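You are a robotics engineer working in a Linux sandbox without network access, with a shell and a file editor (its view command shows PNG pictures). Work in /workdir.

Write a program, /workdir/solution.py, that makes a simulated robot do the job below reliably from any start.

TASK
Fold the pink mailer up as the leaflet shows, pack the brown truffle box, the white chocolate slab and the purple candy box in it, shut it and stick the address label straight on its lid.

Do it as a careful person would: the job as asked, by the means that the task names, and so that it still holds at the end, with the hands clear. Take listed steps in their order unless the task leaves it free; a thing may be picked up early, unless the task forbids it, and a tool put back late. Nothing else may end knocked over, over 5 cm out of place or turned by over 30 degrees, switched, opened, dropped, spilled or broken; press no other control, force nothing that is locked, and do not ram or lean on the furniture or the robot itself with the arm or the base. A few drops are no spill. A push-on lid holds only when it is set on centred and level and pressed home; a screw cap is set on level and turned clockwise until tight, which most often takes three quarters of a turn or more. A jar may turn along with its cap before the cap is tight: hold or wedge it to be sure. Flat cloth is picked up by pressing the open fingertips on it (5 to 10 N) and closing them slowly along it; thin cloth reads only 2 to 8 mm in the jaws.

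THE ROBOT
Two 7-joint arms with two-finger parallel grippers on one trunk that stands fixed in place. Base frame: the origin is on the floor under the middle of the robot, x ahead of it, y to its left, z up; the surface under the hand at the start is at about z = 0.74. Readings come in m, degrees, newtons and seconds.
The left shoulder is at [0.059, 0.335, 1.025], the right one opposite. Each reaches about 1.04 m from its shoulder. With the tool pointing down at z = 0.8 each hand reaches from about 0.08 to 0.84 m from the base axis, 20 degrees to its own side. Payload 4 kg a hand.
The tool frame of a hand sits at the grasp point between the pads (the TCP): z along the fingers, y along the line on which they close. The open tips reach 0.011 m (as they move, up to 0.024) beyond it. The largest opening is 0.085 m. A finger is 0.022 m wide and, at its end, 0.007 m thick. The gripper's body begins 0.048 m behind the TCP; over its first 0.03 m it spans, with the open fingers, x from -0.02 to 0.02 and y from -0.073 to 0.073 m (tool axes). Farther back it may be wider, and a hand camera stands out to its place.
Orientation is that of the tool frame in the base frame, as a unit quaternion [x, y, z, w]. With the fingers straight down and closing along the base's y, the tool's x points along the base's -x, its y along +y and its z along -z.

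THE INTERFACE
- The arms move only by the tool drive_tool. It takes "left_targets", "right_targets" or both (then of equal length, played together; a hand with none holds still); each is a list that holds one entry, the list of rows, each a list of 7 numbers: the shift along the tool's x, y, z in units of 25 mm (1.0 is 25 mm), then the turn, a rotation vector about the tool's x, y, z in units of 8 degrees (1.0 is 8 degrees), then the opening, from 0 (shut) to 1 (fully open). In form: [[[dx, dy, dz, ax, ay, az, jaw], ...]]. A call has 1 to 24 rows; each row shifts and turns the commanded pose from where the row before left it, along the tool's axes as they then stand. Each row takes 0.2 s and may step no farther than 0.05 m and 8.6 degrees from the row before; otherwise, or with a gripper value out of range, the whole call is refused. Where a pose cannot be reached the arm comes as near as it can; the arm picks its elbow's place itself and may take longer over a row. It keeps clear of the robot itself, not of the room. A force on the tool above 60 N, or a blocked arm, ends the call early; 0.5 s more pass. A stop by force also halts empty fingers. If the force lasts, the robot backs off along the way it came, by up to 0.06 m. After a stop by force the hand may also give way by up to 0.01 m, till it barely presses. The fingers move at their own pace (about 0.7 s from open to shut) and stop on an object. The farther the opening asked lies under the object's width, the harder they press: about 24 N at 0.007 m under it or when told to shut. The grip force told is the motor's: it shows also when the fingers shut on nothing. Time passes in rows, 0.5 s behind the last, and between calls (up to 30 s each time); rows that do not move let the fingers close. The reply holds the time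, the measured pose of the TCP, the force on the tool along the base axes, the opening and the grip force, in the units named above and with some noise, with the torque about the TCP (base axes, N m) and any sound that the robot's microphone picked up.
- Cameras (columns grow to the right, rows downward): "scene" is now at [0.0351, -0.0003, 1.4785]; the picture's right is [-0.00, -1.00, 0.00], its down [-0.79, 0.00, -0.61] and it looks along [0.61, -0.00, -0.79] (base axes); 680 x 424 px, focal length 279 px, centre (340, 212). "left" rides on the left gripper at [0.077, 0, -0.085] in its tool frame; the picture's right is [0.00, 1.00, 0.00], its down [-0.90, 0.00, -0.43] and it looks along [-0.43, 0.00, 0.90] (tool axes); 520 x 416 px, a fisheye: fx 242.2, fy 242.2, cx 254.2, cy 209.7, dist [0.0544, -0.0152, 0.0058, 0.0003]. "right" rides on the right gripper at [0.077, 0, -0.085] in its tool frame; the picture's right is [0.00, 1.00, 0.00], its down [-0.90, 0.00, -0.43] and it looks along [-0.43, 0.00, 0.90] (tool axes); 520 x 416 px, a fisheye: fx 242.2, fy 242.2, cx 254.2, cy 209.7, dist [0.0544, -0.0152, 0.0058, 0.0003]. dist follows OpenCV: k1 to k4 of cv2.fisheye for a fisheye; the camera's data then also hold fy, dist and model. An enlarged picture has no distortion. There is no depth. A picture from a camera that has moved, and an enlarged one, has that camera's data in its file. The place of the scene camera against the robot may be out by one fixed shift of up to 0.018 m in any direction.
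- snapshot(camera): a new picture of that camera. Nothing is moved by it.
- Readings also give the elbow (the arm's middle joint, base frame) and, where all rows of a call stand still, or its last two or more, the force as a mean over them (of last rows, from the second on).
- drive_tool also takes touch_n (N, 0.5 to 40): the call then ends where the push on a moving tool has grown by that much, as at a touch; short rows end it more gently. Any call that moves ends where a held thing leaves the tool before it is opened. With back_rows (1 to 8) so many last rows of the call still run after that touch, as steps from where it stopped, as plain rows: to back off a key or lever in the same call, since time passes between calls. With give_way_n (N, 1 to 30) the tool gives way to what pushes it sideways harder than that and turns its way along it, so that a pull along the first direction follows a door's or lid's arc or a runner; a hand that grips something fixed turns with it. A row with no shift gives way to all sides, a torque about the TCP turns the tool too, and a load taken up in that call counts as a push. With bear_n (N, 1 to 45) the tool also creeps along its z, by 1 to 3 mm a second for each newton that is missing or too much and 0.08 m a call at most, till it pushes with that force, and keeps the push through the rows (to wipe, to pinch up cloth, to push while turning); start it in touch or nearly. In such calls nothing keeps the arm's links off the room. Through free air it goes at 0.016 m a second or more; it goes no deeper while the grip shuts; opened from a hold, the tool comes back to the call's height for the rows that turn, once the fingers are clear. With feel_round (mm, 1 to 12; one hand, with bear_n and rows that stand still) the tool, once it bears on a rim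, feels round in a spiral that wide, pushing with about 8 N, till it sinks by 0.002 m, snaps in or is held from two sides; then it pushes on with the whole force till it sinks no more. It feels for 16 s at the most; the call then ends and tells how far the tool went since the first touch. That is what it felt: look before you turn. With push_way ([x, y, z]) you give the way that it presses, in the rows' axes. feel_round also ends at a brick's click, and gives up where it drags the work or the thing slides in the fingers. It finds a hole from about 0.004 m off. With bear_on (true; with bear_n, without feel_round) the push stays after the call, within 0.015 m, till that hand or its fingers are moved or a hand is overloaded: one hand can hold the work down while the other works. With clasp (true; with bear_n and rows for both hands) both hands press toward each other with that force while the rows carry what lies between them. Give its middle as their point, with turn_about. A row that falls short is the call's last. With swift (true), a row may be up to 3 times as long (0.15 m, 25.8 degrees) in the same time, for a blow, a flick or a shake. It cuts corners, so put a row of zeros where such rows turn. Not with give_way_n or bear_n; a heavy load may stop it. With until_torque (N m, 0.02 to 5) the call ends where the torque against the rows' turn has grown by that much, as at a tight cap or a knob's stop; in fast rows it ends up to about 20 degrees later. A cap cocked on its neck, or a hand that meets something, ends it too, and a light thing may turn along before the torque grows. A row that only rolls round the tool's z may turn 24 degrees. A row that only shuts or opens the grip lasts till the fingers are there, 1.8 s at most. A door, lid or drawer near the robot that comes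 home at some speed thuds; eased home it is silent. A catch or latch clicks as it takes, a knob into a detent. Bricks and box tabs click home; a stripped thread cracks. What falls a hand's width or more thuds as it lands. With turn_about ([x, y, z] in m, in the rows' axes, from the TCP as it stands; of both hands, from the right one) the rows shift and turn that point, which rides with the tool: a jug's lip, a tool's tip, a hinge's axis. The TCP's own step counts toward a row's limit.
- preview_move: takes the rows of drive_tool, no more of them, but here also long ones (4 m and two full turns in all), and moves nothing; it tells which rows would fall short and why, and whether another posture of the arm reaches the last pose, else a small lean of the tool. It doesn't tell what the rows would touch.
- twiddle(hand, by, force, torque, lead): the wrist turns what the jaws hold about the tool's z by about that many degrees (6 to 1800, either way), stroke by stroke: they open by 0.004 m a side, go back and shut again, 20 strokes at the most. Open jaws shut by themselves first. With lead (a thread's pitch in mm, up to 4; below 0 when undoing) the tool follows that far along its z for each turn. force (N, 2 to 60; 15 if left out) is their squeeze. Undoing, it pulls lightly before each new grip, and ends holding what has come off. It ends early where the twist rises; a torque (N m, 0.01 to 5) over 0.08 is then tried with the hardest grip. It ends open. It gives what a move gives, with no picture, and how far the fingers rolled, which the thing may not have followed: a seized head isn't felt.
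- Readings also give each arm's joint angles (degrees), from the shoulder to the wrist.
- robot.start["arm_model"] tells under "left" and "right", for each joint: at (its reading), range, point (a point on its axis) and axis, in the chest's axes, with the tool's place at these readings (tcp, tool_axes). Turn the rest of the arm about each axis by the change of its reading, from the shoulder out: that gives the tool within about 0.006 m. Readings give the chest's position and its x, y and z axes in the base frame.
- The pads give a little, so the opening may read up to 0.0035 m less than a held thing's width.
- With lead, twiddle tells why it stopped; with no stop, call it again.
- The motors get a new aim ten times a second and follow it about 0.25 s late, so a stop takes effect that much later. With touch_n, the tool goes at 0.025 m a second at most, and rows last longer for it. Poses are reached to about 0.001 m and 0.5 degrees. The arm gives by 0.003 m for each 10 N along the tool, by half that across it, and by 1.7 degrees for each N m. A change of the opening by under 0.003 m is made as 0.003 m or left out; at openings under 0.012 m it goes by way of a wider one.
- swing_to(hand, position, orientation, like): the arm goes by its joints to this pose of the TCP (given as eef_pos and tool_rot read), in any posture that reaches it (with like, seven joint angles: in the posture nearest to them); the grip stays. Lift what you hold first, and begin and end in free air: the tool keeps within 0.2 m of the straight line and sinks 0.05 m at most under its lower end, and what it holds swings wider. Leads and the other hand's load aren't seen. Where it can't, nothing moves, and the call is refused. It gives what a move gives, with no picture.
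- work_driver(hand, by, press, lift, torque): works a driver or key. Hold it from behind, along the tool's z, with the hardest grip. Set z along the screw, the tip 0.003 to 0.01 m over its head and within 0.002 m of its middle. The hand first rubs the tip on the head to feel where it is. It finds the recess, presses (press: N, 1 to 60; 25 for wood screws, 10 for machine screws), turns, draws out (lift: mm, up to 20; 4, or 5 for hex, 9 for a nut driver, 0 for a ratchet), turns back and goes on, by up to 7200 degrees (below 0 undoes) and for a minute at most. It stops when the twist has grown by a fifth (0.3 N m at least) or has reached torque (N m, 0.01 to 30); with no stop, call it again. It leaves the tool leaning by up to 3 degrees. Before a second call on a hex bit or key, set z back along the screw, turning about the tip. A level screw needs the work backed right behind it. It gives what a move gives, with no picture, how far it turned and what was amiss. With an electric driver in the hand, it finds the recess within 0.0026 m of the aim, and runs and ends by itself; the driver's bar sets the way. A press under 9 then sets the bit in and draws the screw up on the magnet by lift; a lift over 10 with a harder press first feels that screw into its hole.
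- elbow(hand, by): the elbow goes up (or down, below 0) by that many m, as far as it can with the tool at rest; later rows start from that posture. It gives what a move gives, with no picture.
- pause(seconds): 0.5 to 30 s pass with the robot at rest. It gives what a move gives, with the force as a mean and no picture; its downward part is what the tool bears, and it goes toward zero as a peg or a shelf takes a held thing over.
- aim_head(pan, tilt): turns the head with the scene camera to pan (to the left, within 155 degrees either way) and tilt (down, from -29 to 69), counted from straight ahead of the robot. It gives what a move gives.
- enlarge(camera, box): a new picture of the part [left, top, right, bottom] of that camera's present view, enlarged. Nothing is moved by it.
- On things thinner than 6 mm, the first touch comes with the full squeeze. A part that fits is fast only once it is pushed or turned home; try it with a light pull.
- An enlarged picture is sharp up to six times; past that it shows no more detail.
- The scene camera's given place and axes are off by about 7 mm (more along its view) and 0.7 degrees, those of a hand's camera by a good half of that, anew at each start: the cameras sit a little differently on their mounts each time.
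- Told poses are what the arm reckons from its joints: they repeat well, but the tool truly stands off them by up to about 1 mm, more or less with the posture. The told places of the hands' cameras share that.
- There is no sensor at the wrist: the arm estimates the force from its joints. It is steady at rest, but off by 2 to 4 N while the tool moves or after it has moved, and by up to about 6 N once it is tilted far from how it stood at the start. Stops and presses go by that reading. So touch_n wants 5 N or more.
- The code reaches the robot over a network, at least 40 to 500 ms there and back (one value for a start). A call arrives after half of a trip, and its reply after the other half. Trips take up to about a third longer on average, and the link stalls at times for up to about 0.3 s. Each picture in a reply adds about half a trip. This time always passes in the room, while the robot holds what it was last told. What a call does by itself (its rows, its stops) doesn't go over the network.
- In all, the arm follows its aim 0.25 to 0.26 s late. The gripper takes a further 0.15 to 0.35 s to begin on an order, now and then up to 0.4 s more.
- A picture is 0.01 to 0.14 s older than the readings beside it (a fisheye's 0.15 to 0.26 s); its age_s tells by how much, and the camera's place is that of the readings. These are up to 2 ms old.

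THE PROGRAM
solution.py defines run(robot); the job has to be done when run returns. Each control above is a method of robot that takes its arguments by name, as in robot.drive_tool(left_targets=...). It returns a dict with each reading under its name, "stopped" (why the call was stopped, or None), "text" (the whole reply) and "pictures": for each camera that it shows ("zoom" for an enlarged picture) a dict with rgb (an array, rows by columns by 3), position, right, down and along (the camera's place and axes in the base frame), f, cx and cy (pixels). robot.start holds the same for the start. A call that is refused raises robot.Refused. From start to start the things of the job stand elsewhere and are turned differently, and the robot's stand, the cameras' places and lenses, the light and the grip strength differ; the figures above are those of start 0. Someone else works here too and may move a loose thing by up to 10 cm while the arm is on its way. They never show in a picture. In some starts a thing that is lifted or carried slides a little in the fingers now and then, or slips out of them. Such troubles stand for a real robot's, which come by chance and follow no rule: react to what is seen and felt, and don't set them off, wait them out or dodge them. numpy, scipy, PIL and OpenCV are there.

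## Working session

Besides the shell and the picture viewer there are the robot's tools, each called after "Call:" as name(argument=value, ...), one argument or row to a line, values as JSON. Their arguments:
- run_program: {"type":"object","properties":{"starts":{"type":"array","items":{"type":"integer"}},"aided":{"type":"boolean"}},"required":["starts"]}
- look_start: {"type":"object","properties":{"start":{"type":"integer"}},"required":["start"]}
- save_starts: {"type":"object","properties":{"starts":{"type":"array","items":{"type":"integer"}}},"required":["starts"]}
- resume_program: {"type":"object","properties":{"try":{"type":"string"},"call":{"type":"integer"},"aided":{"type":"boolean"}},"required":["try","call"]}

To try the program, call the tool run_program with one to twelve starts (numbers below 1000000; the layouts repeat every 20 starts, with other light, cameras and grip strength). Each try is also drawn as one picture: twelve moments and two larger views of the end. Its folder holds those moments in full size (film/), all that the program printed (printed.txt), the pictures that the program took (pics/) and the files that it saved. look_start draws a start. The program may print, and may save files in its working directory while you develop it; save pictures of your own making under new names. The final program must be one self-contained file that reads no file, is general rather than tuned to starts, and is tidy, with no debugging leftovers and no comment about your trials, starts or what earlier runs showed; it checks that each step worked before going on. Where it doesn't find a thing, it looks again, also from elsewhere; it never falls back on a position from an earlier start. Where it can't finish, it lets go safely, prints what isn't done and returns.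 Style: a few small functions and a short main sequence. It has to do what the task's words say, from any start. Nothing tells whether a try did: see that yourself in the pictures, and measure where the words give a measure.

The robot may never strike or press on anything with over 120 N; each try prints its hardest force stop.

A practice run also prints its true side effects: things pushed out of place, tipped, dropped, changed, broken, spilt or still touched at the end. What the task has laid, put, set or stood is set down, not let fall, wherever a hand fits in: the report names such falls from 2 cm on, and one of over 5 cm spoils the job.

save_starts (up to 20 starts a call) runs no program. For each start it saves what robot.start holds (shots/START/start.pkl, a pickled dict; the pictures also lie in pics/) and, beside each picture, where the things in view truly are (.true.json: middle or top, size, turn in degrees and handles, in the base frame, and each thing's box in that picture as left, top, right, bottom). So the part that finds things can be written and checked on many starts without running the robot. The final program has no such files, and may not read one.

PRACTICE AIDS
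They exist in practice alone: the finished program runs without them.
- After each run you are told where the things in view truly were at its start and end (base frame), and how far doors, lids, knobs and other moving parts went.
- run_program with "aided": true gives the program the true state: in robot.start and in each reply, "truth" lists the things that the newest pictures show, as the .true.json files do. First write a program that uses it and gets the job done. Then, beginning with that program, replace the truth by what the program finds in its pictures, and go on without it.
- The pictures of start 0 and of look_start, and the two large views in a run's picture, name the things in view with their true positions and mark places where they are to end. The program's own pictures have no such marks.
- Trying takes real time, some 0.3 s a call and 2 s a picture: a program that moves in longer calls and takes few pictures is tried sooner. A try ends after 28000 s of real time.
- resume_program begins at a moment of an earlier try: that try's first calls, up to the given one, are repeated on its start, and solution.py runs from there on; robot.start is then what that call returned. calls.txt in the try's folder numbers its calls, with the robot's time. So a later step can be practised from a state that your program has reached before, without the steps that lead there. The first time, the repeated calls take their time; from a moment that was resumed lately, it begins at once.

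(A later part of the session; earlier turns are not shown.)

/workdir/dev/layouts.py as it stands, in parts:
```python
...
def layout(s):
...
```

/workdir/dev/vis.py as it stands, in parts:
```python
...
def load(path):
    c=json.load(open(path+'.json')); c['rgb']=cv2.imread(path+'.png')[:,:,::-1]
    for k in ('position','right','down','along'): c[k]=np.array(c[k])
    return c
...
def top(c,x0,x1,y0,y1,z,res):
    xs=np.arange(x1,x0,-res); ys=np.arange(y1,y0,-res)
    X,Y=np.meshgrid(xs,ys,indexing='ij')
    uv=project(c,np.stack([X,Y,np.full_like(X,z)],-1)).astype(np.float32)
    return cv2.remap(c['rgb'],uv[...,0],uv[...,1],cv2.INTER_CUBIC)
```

```bash
cd /workdir
cat dev/fake.py; cat dev/layouts.py; cat dev/vis.py; ls pics shots/0 shots/0/pics
```

```text
"""Offline stand-in for the robot: kinematics, clearances, time. usage: python3 dev/fake.py starts [-v]"""
import sys,pickle,inspect,importlib.util,numpy as np
sys.path.insert(0,'/workdir/dev')
from scipy.spatial.transform import Rotation as Rot
import kin
from layouts import layout,ITEMS
V=lambda *a:np.array(a,float)
def rz(d): return Rot.from_euler('z',d,degrees=True).as_matrix()
def ry(d): return Rot.from_euler('y',d,degrees=True).as_matrix()
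def ext(w): return float(np.interp(w,[0,.02,.034,.05,.065,.075,.085],[.024,.0238,.023,.0208,.0176,.0147,.011]))
_c={}
def hand_boxes(w):
    k=round(w,3)
    if k in _c: return _c[k]
    e=ext(w); f=w/0.085; B=[]
    def box(n,x0,x1,y0,y1,z0,z1): B.append((n,V((x0+x1)/2,(y0+y1)/2,(z0+z1)/2),np.eye(3),np.abs(V(x1-x0,y1-y0,z1-z0))/2))
    def link(hx,a,b,r):
        d=V(0,b[0]-a[0],b[1]-a[1]); L=np.linalg.norm(d); d/=L; x=V(1,0,0)
        B.append(('link',V(0,(a[0]+b[0])/2,(a[1]+b[1])/2),np.stack([x,np.cross(d,x),d],1),V(hx,r,L/2+r)))
    for s in (1,-1):
        box('tip',-.011,.011,s*w/2,s*(w/2+.0065),e-.0375,e); box('tip',-.008,.008,s*w/2,s*(w/2+.0125),e-.04,e-.007)
        box('knuckle',-.014,.014,s*(w/2+.002),s*(w/2+.028),e-.054,e-.04)
        k2=(s*(.056+.009*f**.6),-.063-.025*f)
        link(.014,(s*(w/2+.024),e-.049),k2,.0065); link(.019,(s*(w/2+.0075),e-.044),(s*.013,-.079),.006); link(.008,k2,(s*.031,-.085),.007)
    box('palm',-.02,.02,-.04,.04,-.1,-.065); box('palm',-.015,.015,-.022,.022,-.07,-.049)
    for a in (0,45):
        B.append(('body',V(0,0,-.15),rz(a),V(.034,.034,.05))); B.append(('wrist',V(0,0,-.28),rz(a),V(.04,.04,.08)))
    box('block',-.056,-.03,-.016,.016,-.121,-.083); box('cam',.06,.097,-.014,.014,-.117,-.083); box('cam',.03,.07,-.006,.006,-.127,-.1); box('cam',.03,.078,-.046,.046,-.17,-.135)
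    _c[k]=([b[0] for b in B],np.array([b[1] for b in B]),np.array([b[2] for b in B]),np.array([b[3] for b in B])); return _c[k]
_g=np.array([(x,y,z) for x in (-1,0,1) for y in (-1,0,1) for z in (-1,-.5,0,.5,1) if max(abs(x),abs(y),abs(z))==1],float)
def world(p,R,w):
    n,c,Q,s=hand_boxes(w); return n,p+c@R.T,R@Q,s
def pts(B): n,c,Q,s=B; return c[:,None]+np.einsum('bij,bpj->bpi',Q,_g[None]*s[:,None])
def dist(B,P):
    """distance of every box to the nearest of the points"""
    n,c,Q,s=B; d=np.abs(np.einsum('bpi,bij->bpj',P[None]-c[:,None],Q))-s[:,None]
    return (np.linalg.norm(np.maximum(d,0),axis=2)+np.minimum(d.max(2),0)).min(1)
def one(c,size,yaw): return ['x'],V(*c)[None],rz(yaw)[None],V(*size)[None]/2
def gap(A,B):
    PA=pts(A); d=np.minimum(dist(A,pts(B).reshape(-1,3)),[dist(B,p).min() for p in PA]) if len(B[0])==1 else dist(A,pts(B).reshape(-1,3))
    i=d.argmin(); return d[i],A[0][i]
def poly_pts(poly,h=0.006):
    import cv2
    poly=np.array(poly,np.float32); lo,hi=poly.min(0),poly.max(0)
    P=[(x,y) for x in np.arange(lo[0],hi[0],0.011) for y in np.arange(lo[1],hi[1],0.011) if cv2.pointPolygonTest(poly,(float(x),float(y)),False)>0]
    for a,b in zip(poly,np.roll(poly,-1,0)):
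        P+=list(np.linspace(a,b,int(np.linalg.norm(b-a)/h)+2))
    return np.c_[np.array(P),np.zeros(len(P))]
def rect(l,w): return [(0,-w),(l,-w),(l,w),(0,w)]
# name: parent, origin in parent, outward azimuth in parent, outline (x outward)
PAN={'FW':(None,(-.0565,0),180,rect(.0625,.09)),'BW':(None,(.0565,0),0,rect(.0635,.09)),'L':('BW',(.0635,0),0,rect(.109,.082)),'TF':('L',(.109,0),0,[(0,-.078),(.04,-.078),(.056,-.062),(.056,.062),(.04,.078),(0,.078)])}
for c,s in (('L',1),('R',-1)):
    ear=lambda k:[(0,k*.0025),(.05,k*.0025),(.05,k*.0445),(.028,k*.058),(0,k*.0595)]
    PAN[c+'FE']=('FW',(0,-s*.09),-90*s,ear(s)); PAN[c+'BE']=('BW',(0,s*.09),90*s,ear(-s))
    PAN[c+'LW']=('L',(0,s*.082),90*s,[(0,-s*.002),(.035,-s*.022),(.053,-s*.048),(.053,-s*.084),(0,-s*.102)])
    PAN[c+'OW']=(None,(0,s*.093),90*s,rect(.063,.0565)); PAN[c+'WT']=(c+'OW',(.063,0),0,rect(.007,.054)); PAN[c+'IW']=(c+'WT',(.007,0),0,rect(.062,.052))
PP={k:poly_pts(v[3]) for k,v in PAN.items()}
def panels(origin,yaw,ang):
    T={None:(V(*origin)+(0,0,.0015),rz(yaw))}; out={}
    for k,(par,o,az,_) in PAN.items():
        p,R=T[par]; T[k]=(p+R@V(*o,0),R@rz(az)@ry(-ang.get(k,0))); out[k]=T[k][0]+PP[k]@T[k][1].T
    return out
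class Refused(Exception): pass
class Fake:
    Refused=Refused; fake=True
    def __init__(s,n,verbose=False):
        s.start=pickle.load(open(f'/workdir/shots/{n%20}/start.pkl','rb')); s.T=layout(n%20); s.v=verbose; s.n=n
        s.t=0; s.q={}; s.p={}; s.R={}; s.w={}; s.warn={}; s.pan={}; s.calls=0; s.off=set(); s.log=[]
        for h in ('left','right'):
            s.q[h]=V(*s.start[h+'_joint angles']); s.p[h]=V(*s.start[h+'_eef_pos']); s.R[h]=Rot.from_quat(s.start[h+'_tool_rot']).as_matrix(); s.w[h]=0.085
        s.obs={k:one(s.T[k]['centre'],np.maximum(s.T[k]['size'],.002),s.T[k]['yaw']) for k in (*ITEMS,'label feeder','address label')}
        b=s.T['parcel board']['centre']; s.obs['leaflet']=one((b[0]+.30,b[1]-.03,.89),(.04,.30,.3),0)
    def expect(s,box,ang,skip=()):
        s.pan={k:v for k,v in panels(box.origin,box.yaw,ang).items() if k not in skip}
    def where(s):
        f=[x for x in inspect.stack(0) if x.filename.endswith('solution.py') and x.function not in ('move','go','fly','grip','note','<listcomp>','run','<dictcomp>','<lambda>')]
        return '/'.join(f'{x.function}:{x.lineno}' for x in f[::-1][-2:]) or 'run:%d'%[x for x in inspect.stack(0) if x.function=='run'][0].lineno
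    def flag(s,w,key,val,lim):
        if val<lim: s.warn[w,key]=min(val,s.warn.get((w,key),9e9))
    def reply(s):
        r=dict(stopped=None,text='',clock=s.t,truth=list(s.T.values()),pictures={})
        for h in s.p:
            r.update({h+'_eef_pos':s.p[h].copy(),h+'_tool_rot':Rot.from_matrix(s.R[h]).as_quat(),h+'_contact_force':[0,0,0],h+'_moment':[0,0,0],h+'_gripper_width':max(s.w[h],.003),h+'_joint angles':s.q[h].copy()})
        return r
    def pause(s,seconds): s.t+=seconds+.2; return s.reply()
    def snapshot(s,camera): r=s.reply(); r['pictures']={camera:s.start['pictures'][camera]}; s.t+=.3; return r
    def enlarge(s,camera,box): return s.reply()
    def aim_head(s,pan,tilt): return s.reply()
    def check(s,w,hands):
        W={h:world(s.p[h],s.R[h],s.w[h]) for h in s.p}
        if np.linalg.norm(s.p['left']-s.p['right'])<.45:
            d,n=gap(W['left'],W['right']); d2,n2=gap(W['right'],W['left']); s.flag(w,f'hands {n}/{n2}',min(d,d2)*1000,8)
        J={h:kin.fk(h,s.q[h])[2] for h in s.p}
        seg=lambda h:np.vstack([np.linspace(J[h][3],J[h][5],8),np.linspace(J[h][5],J[h][6],4)])
        s.flag(w,'arms',np.linalg.norm(seg('left')[:,None]-seg('right')[None],axis=2).min()*1000,135)
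        for h in hands:
            q=s.q[h]; lo,hi=np.array(kin.AM[h]['range']).T; m=np.minimum(q-lo,hi-q)
            s.flag(w,f'{h} j{m.argmin()+1} margin',m.min(),4); s.flag(w,f'{h} j2',q[1],8); s.flag(w,f'{h} j4',q[3],20)
            s.flag(w,f'{h} elbow z',J[h][3][2]*1000,900)
            P=pts(W[h]); z=P[:,:,2].min(1); body=[i for i,n in enumerate(W[h][0]) if n!='tip']
            s.flag(w,f'{h} low',(z[body].min()-.751)*1000,3)
            for k,B in s.obs.items():
                if k not in s.off and np.linalg.norm(B[1][0]-s.p[h])<.4:
                    d,n=gap(W[h],B); s.flag(w,f'{h} {n}-{k}',d*1000,10)
            for k,Pp in s.pan.items():
                if np.linalg.norm(Pp.mean(0)-s.p[h])<.3:
                    d=dist(W[h],Pp)-.0015
                    if np.ptp(Pp[:,2])<.001 and Pp[0,2]<.752: d=d+9*np.array([n=='tip' for n in W[h][0]])
                    i=d.argmin(); s.flag(w,f'{h} {W[h][0][i]}-{k}',d[i]*1000,2.5)
    def drive_tool(s,left_targets=None,right_targets=None,swift=False,touch_n=None,**o):
        T={h:t[0] for h,t in (('left',left_targets),('right',right_targets)) if t}; w=s.where(); s.calls+=1
        n=len(next(iter(T.values()))); assert 1<=n<=24 and all(len(t)==n for t in T.values())
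        for i in range(n):
            dt=.2; moved=[]
            for h,t in T.items():
                r=V(*t[i]); d=r[:3]*.025; a=r[3:6]*8; k=3 if swift else 1
                assert np.linalg.norm(d)<=.05*k+1e-9 and np.linalg.norm(a)<=8.6*k and 0<=r[6]<=1,(w,r)
                if np.abs(r[:6]).max()<1e-9:
                    if abs(r[6]*.085-s.w[h])>1e-4 and n==1: dt=.9
                    if abs(r[6]*.085-s.w[h])<1e-4: continue
                moved.append(h)
                s.p[h]=s.p[h]+s.R[h]@d; s.R[h]=s.R[h]@Rot.from_rotvec(a,degrees=True).as_matrix(); s.w[h]=r[6]*.085
                q,e=kin.ik(h,s.p[h],s.R[h],s.q[h],it=25); s.flag(w,f'{h} IK',-e*1000,-2)
                dt=max(dt,np.abs(q-s.q[h]).max()/60); s.q[h]=q
                if touch_n: dt=max(dt,np.linalg.norm(d)/.025)
            s.t+=dt
            if moved: s.check(w,moved)
        s.t+=.7; s.log.append((w,s.t,{h:s.q[h].round().astype(int).tolist() for h in T}))
        if s.v: print(s.calls,'%.0f'%s.t,*s.log[-1][::2])
        return s.reply()
def go(n,verbose=False,path='/workdir/solution.py'):
    import io,contextlib
    sp=importlib.util.spec_from_file_location('solution',path); m=importlib.util.module_from_spec(sp); sp.loader.exec_module(m)
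    r=Fake(n,verbose)
    with contextlib.redirect_stdout(sys.stdout if verbose else io.StringIO()): m.run(r)
    return r
def _job(n):
    r=go(n,'-v' in sys.argv); return n,r.t,r.warn
if __name__=='__main__':
    import multiprocessing as mp
    starts=range(20) if sys.argv[1]=='all' else [int(x) for x in sys.argv[1].split(',')]
    with mp.Pool(2) as pool: res=pool.map(_job,starts,1) if len(starts)>1 else [_job(starts[0])]
    print('time',[int(t) for n,t,w in res]); A={}
    for n,t,w in res:
        for k,v in w.items(): A.setdefault(k,[]).append((v,n))
    for (w,k),l in A.items(): print(w,'|',k,'%.0f'%min(l)[0],[n for v,n in sorted(l)] if len(l)<len(res) else 'ALL')
import json,numpy as np
ITEMS=('brown truffle box','white chocolate slab','purple candy box')
def layout(s):
    T={}
    for c in ('scene','left','right'):
        for t in json.load(open(f'/workdir/shots/{s}/pics/000_{c}.true.json'))['things']: T[t['name']]=t
    m=T['pink mailer']; a=np.radians(m['yaw']+90)
    if 'parcel board' not in T:
        b=np.array(T['address label']['centre'][:2])+(0.047,0.32) if 'address label' in T else np.array(m['centre'][:2])+0.03*np.array([np.cos(a),np.sin(a)])
        T['parcel board']=dict(name='parcel board',centre=[*b,0.744],size=[0.8,0.46,0.008],yaw=-90.0,guess=1)
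    b=np.array(T['parcel board']['centre'][:2])
    T.setdefault('label feeder',dict(name='label feeder',centre=[b[0]+.011,b[1]-.32,0.785],size=[0.12,0.118,0.075],yaw=-90.0))
    T.setdefault('address label',dict(name='address label',centre=[b[0]-.047,b[1]-.32,0.824],size=[0.07,0.05,0.0],yaw=-90.0))
    return T
if __name__=='__main__':
  for s in range(20):
    T=layout(s); b=np.array(T['parcel board']['centre'][:2]); m=T['pink mailer']
    print(s,b.round(3),'?'*('guess' in T['parcel board']),'yaw',(m['yaw']+90+180)%360-180,np.round(np.array(m['centre'][:2])-b,3),[ (np.round(np.array(T[n]['centre'][:2])-b,2).tolist(),int(T[n]['yaw'])) for n in ITEMS if n in T])
import json, numpy as np, cv2
def load(path):
    c=json.load(open(path+'.json')); c['rgb']=cv2.imread(path+'.png')[:,:,::-1]
    for k in ('position','right','down','along'): c[k]=np.array(c[k])
    return c
def project(c,P):
    d=np.asarray(P,float)-c['position']
    x,y,z=d@c['right'],d@c['down'],d@c['along']
    if c.get('model')=='fisheye':
        r=np.hypot(x,y)+1e-12; th=np.arctan2(r,z); k=c['dist']
        td=th*(1+k[0]*th**2+k[1]*th**4+k[2]*th**6+k[3]*th**8)
        return np.stack([c['cx']+c['f']*td*x/r,c['cy']+c['fy']*td*y/r],-1)
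    z=np.maximum(z,1e-6)
    return np.stack([c['cx']+c['f']*x/z,c['cy']+c['f']*y/z],-1)
def top(c,x0,x1,y0,y1,z,res):
    xs=np.arange(x1,x0,-res); ys=np.arange(y1,y0,-res)
    X,Y=np.meshgrid(xs,ys,indexing='ij')
    uv=project(c,np.stack([X,Y,np.full_like(X,z)],-1)).astype(np.float32)
    return cv2.remap(c['rgb'],uv[...,0],uv[...,1],cv2.INTER_CUBIC)
pics:
all0.png
all12.png
all18.png
all6.png
g.png
s.png
top.png

shots/0:
pics
start.pkl

shots/0/pics:
000_left.json
000_left.png
000_left.true.json
000_right.json
000_right.png
000_right.true.json
000_scene.json
000_scene.png
000_scene.true.json
```

```bash
cd /workdir; python3 dev/layouts.py; cat mk.sh; cat dev/sheet.py
```

```text
0 [ 0.61 -0.07] ? yaw 0.0 [-0.095  0.   ] [([-0.09, 0.35], -104), ([0.13, 0.26], -23), ([0.13, 0.35], 39)]
1 [ 0.51 -0.02]  yaw -131.0 [0.002 0.014] [([-0.18, 0.29], -128), ([-0.05, 0.27], -139), ([0.08, 0.36], 131)]
2 [ 0.61 -0.07]  yaw 0.0 [-0.095  0.   ] [([-0.02, 0.32], 85), ([-0.19, 0.31], -162), ([0.12, 0.3], -26)]
3 [ 0.51 -0.12]  yaw 0.0 [-0.095  0.   ] [([-0.17, 0.29], 94), ([0.12, 0.3], 21), ([-0.09, 0.37], 91)]
4 [ 0.56 -0.02]  yaw 0.0 [-0.095  0.   ] [([-0.03, 0.34], -133), ([0.13, 0.25], 98), ([0.08, 0.38], 137)]
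5 [ 0.51 -0.02]  yaw 35.0 [-0.066  0.016] [([-0.17, 0.32], 160), ([-0.02, 0.36], 120), ([0.1, 0.36], 141)]
6 [ 0.51 -0.02]  yaw 0.0 [-0.095  0.   ] [([0.14, 0.35], 59), ([-0.0, 0.34], 74), ([-0.11, 0.39], -123)]
7 [ 0.51 -0.02]  yaw 0.0 [-0.095  0.   ] [([-0.17, 0.36], -25), ([-0.03, 0.37], 89), ([-0.02, 0.28], -34)]
8 [0.56 0.03] ? yaw 19.0 [-0.079 -0.017] [([-0.09, 0.39], -83), ([-0.02, 0.31], -94), ([0.09, 0.35], -51)]
9 [ 0.56 -0.02]  yaw 90.0 [-0.011 -0.031] [([0.08, 0.36], 98), ([-0.08, 0.33], -105), ([-0.19, 0.28], 17)]
10 [ 0.56 -0.02]  yaw 0.0 [-0.095  0.   ] [([-0.06, 0.36], -109), ([0.04, 0.3], 13), ([-0.19, 0.33], 60)]
11 [ 0.46 -0.12]  yaw 40.0 [-0.034 -0.023] [([-0.02, 0.38], 51), ([-0.17, 0.38], -83), ([0.14, 0.28], 147)]
12 [0.51 0.03]  yaw 0.0 [-0.095  0.   ] [([-0.16, 0.3], -172), ([0.02, 0.3], 127), ([0.12, 0.36], -67)]
13 [0.568 0.029] ? yaw -14.0 [-0.075  0.005] [([-0.16, 0.29], -84), ([-0.08, 0.37], 102), ([0.01, 0.33], -116)]
14 [ 0.46 -0.07]  yaw 20.0 [-0.067  0.   ] [([-0.16, 0.29], 148), ([-0.01, 0.28], 161), ([0.09, 0.38], 22)]
15 [ 0.564 -0.006]  yaw -11.0 [-0.051  0.001] [([-0.0, 0.29], 8), ([0.09, 0.34], -84), ([-0.2, 0.32], -38)]
16 [ 0.61 -0.02] ? yaw 0.0 [-0.095  0.   ] [([-0.13, 0.38], 15), ([-0.14, 0.28], -88), ([0.15, 0.28], 23)]
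17 [ 0.51 -0.02]  yaw 59.0 [-0.001 -0.022] [([-0.13, 0.25], 97), ([-0.03, 0.38], 67), ([0.08, 0.36], 38)]
18 [ 0.51 -0.02]  yaw 0.0 [-0.095  0.   ] [([0.08, 0.28], -90), ([0.04, 0.38], -143), ([0.14, 0.25], 101)]
19 [ 0.61 -0.12]  yaw -60.0 [-0.021  0.092] [([0.01, 0.3], -171), ([-0.19, 0.33], 63), ([0.11, 0.38], 149)]
#!/bin/bash
cd /workdir; cat src/a_motion.py src/b_fold.py dev/dbg.py "$@" > solution.py; python3 -c "import ast;ast.parse(open('solution.py').read())"
import sys,glob,cv2,numpy as np
d=sorted(glob.glob('runs/*'))[-1] if len(sys.argv)<2 or sys.argv[1]=='-' else sorted(glob.glob('runs/'+sys.argv[1]+'*'))[-1]
f=[x for x in sorted(glob.glob(d+'/pics/*.png')) if '/000_' not in x]
sel=sys.argv[2] if len(sys.argv)>2 else '1:'
f=eval('f['+sel+']') if ':' in sel else [f[int(i)] for i in sel.split(',')]
cols=int(sys.argv[3]) if len(sys.argv)>3 else 3
w=int(sys.argv[4]) if len(sys.argv)>4 else 440; h=int(w*0.66)
ims=[]
for x in f:
    im=cv2.imread(x); k=min(w/im.shape[1],h/im.shape[0]); im=cv2.resize(im,None,fx=k,fy=k,interpolation=cv2.INTER_AREA)
    o=np.zeros((h,w,3),np.uint8); o[:im.shape[0],:im.shape[1]]=im[:h,:w]
    cv2.putText(o,x.split('/')[-1][:-4],(3,14),0,0.5,(0,255,255),1); ims.append(o)
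while len(ims)%cols: ims.append(np.zeros((h,w,3),np.uint8))
cv2.imwrite('pics/s.png',np.vstack([np.hstack(ims[i:i+cols]) for i in range(0,len(ims),cols)]))
print(d,len(f))
```

View /workdir/runs/033_start9/pics/099_right.png

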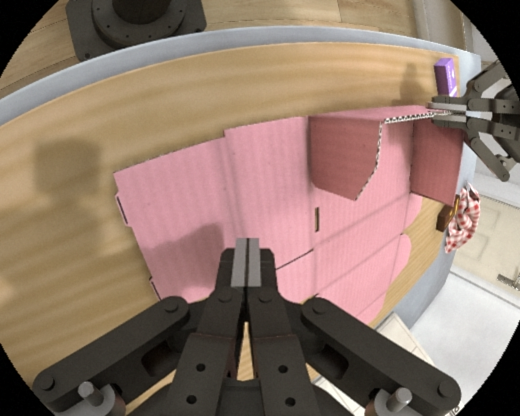

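View /workdir/runs/033_start9/pics/084_zoom.png

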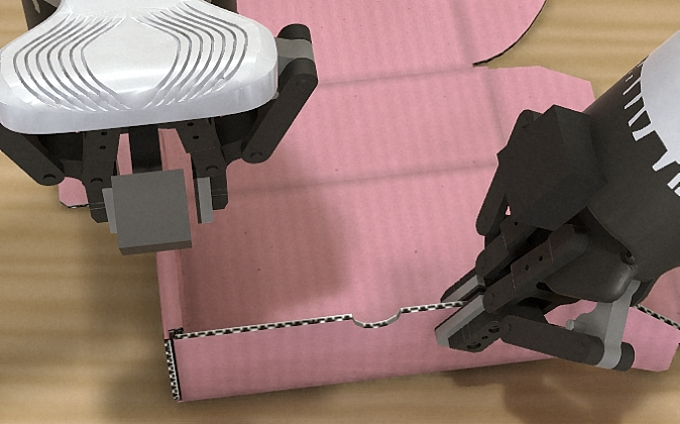

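```bash
cd /workdir; python3 - <<'E'
import json,cv2,numpy as np,sys
sys.path.insert(0,'dev')
import vis
for s in (11,14,3):
    for c in ('scene','left','right'):
        print(s,c,[(t['name'],t.get('centre'),t.get('size'),t.get('yaw')) for t in json.load(open(f'shots/{s}/pics/000_{c}.true.json'))['things'] if 'mailer' not in t['name'] and c=='scene'])
a=[cv2.imread(f'shots/{s}/pics/000_scene.png') for s in (11,14)]
b=[cv2.resize(cv2.imread(f'shots/{s}/pics/000_{c}.png'),(530,424)) for s,c in ((11,'right'),(14,'right'))]
cv2.imwrite('pics/g.png',np.vstack([np.hstack([a[0],b[0]]),np.hstack([a[1],b[1]])]))
E
```

```text
11 scene [('brown truffle box', [0.445, 0.264, 0.757], [0.09, 0.04, 0.019], 51.0), ('white chocolate slab', [0.294, 0.257, 0.756], [0.085, 0.04, 0.016], -83.0), ('purple candy box', [0.598, 0.162, 0.757], [0.06, 0.042, 0.019], 147.0), ('address label', [0.413, -0.44, 0.824], [0.07, 0.05, 0.0], -90.0), ('parcel board', [0.46, -0.12, 0.744], [0.8, 0.46, 0.008], -90.0)]
11 left []
11 right []
14 scene [('brown truffle box', [0.298, 0.215, 0.757], [0.09, 0.04, 0.019], 148.0), ('white chocolate slab', [0.455, 0.206, 0.756], [0.085, 0.04, 0.016], 161.0), ('purple candy box', [0.548, 0.308, 0.757], [0.06, 0.042, 0.019], 22.0), ('address label', [0.413, -0.39, 0.824], [0.07, 0.05, 0.0], -90.0), ('parcel board', [0.46, -0.07, 0.744], [0.8, 0.46, 0.008], -90.0), ('label feeder', [0.471, -0.39, 0.785], [0.12, 0.118, 0.075], -90.0)]
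14 left []
14 right []
3 scene [('brown truffle box', [0.339, 0.172, 0.757], [0.09, 0.04, 0.019], 94.0), ('white chocolate slab', [0.629, 0.175, 0.756], [0.085, 0.04, 0.016], 21.0), ('purple candy box', [0.425, 0.246, 0.757], [0.06, 0.042, 0.019], 91.0), ('address label', [0.463, -0.44, 0.824], [0.07, 0.05, 0.0], -90.0), ('parcel board', [0.51, -0.12, 0.744], [0.8, 0.46, 0.008], -90.0)]
3 left []
3 right []
```

View /workdir/pics/g.png

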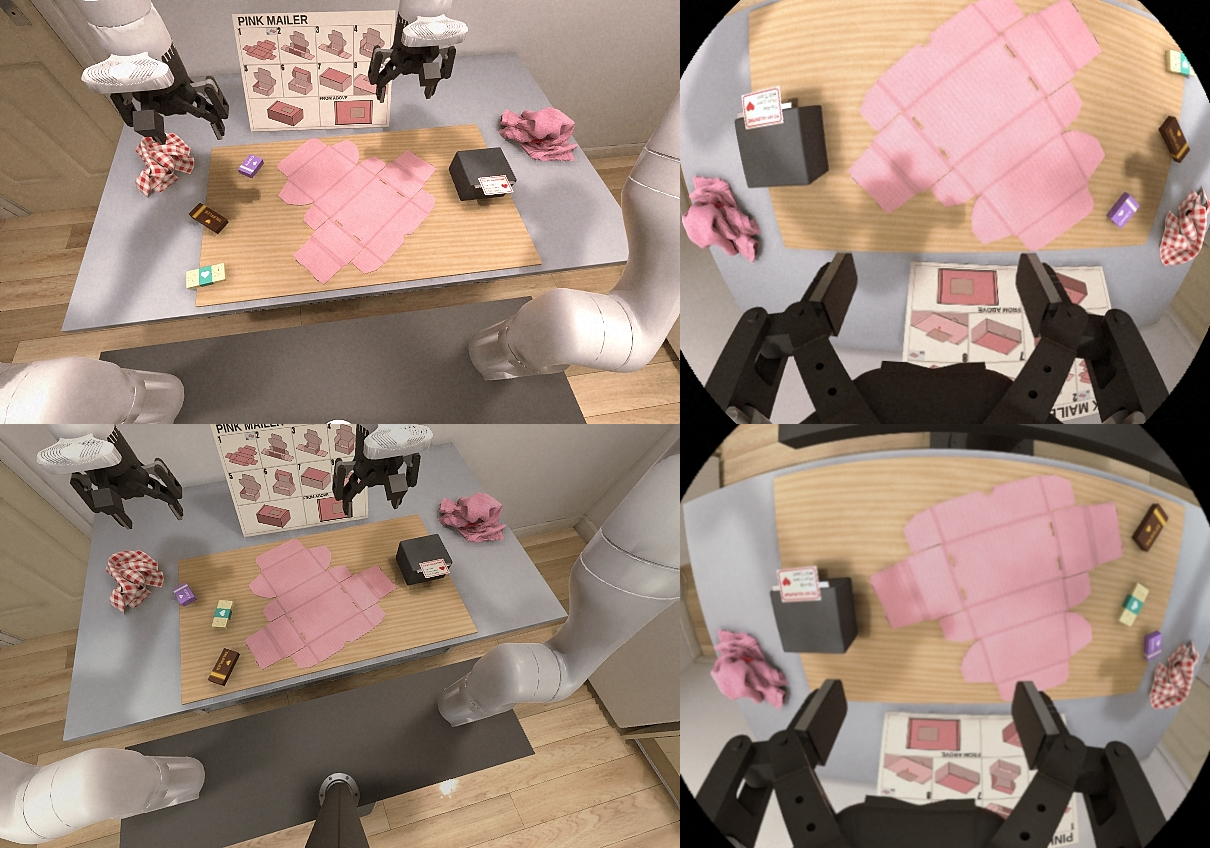

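```bash
cd /workdir
python3 - <<'E'
import json,cv2,numpy as np,sys
sys.path.insert(0,'dev')
import vis
from layouts import layout
ims=[]
for s in range(20):
    b=layout(s)['parcel board']['centre']
    c=vis.load(f'shots/{s}/pics/000_scene')
    im=vis.top(c,b[0]-.27,b[0]+.37,b[1]-.5,b[1]+.5,0.744,0.004).copy()[:160,:250]
    for x in (.23,.28): cv2.line(im,(0,int((.37-x)/.004)),(20,int((.37-x)/.004)),(255,0,0))
    cv2.putText(im,str(s),(3,155),0,0.5,(0,0,255),1); ims.append(im[:,:,::-1])
cv2.imwrite('pics/g.png',np.vstack([np.hstack(ims[i:i+5]) for i in range(0,20,5)]))
E
```

```text
(no output)
```

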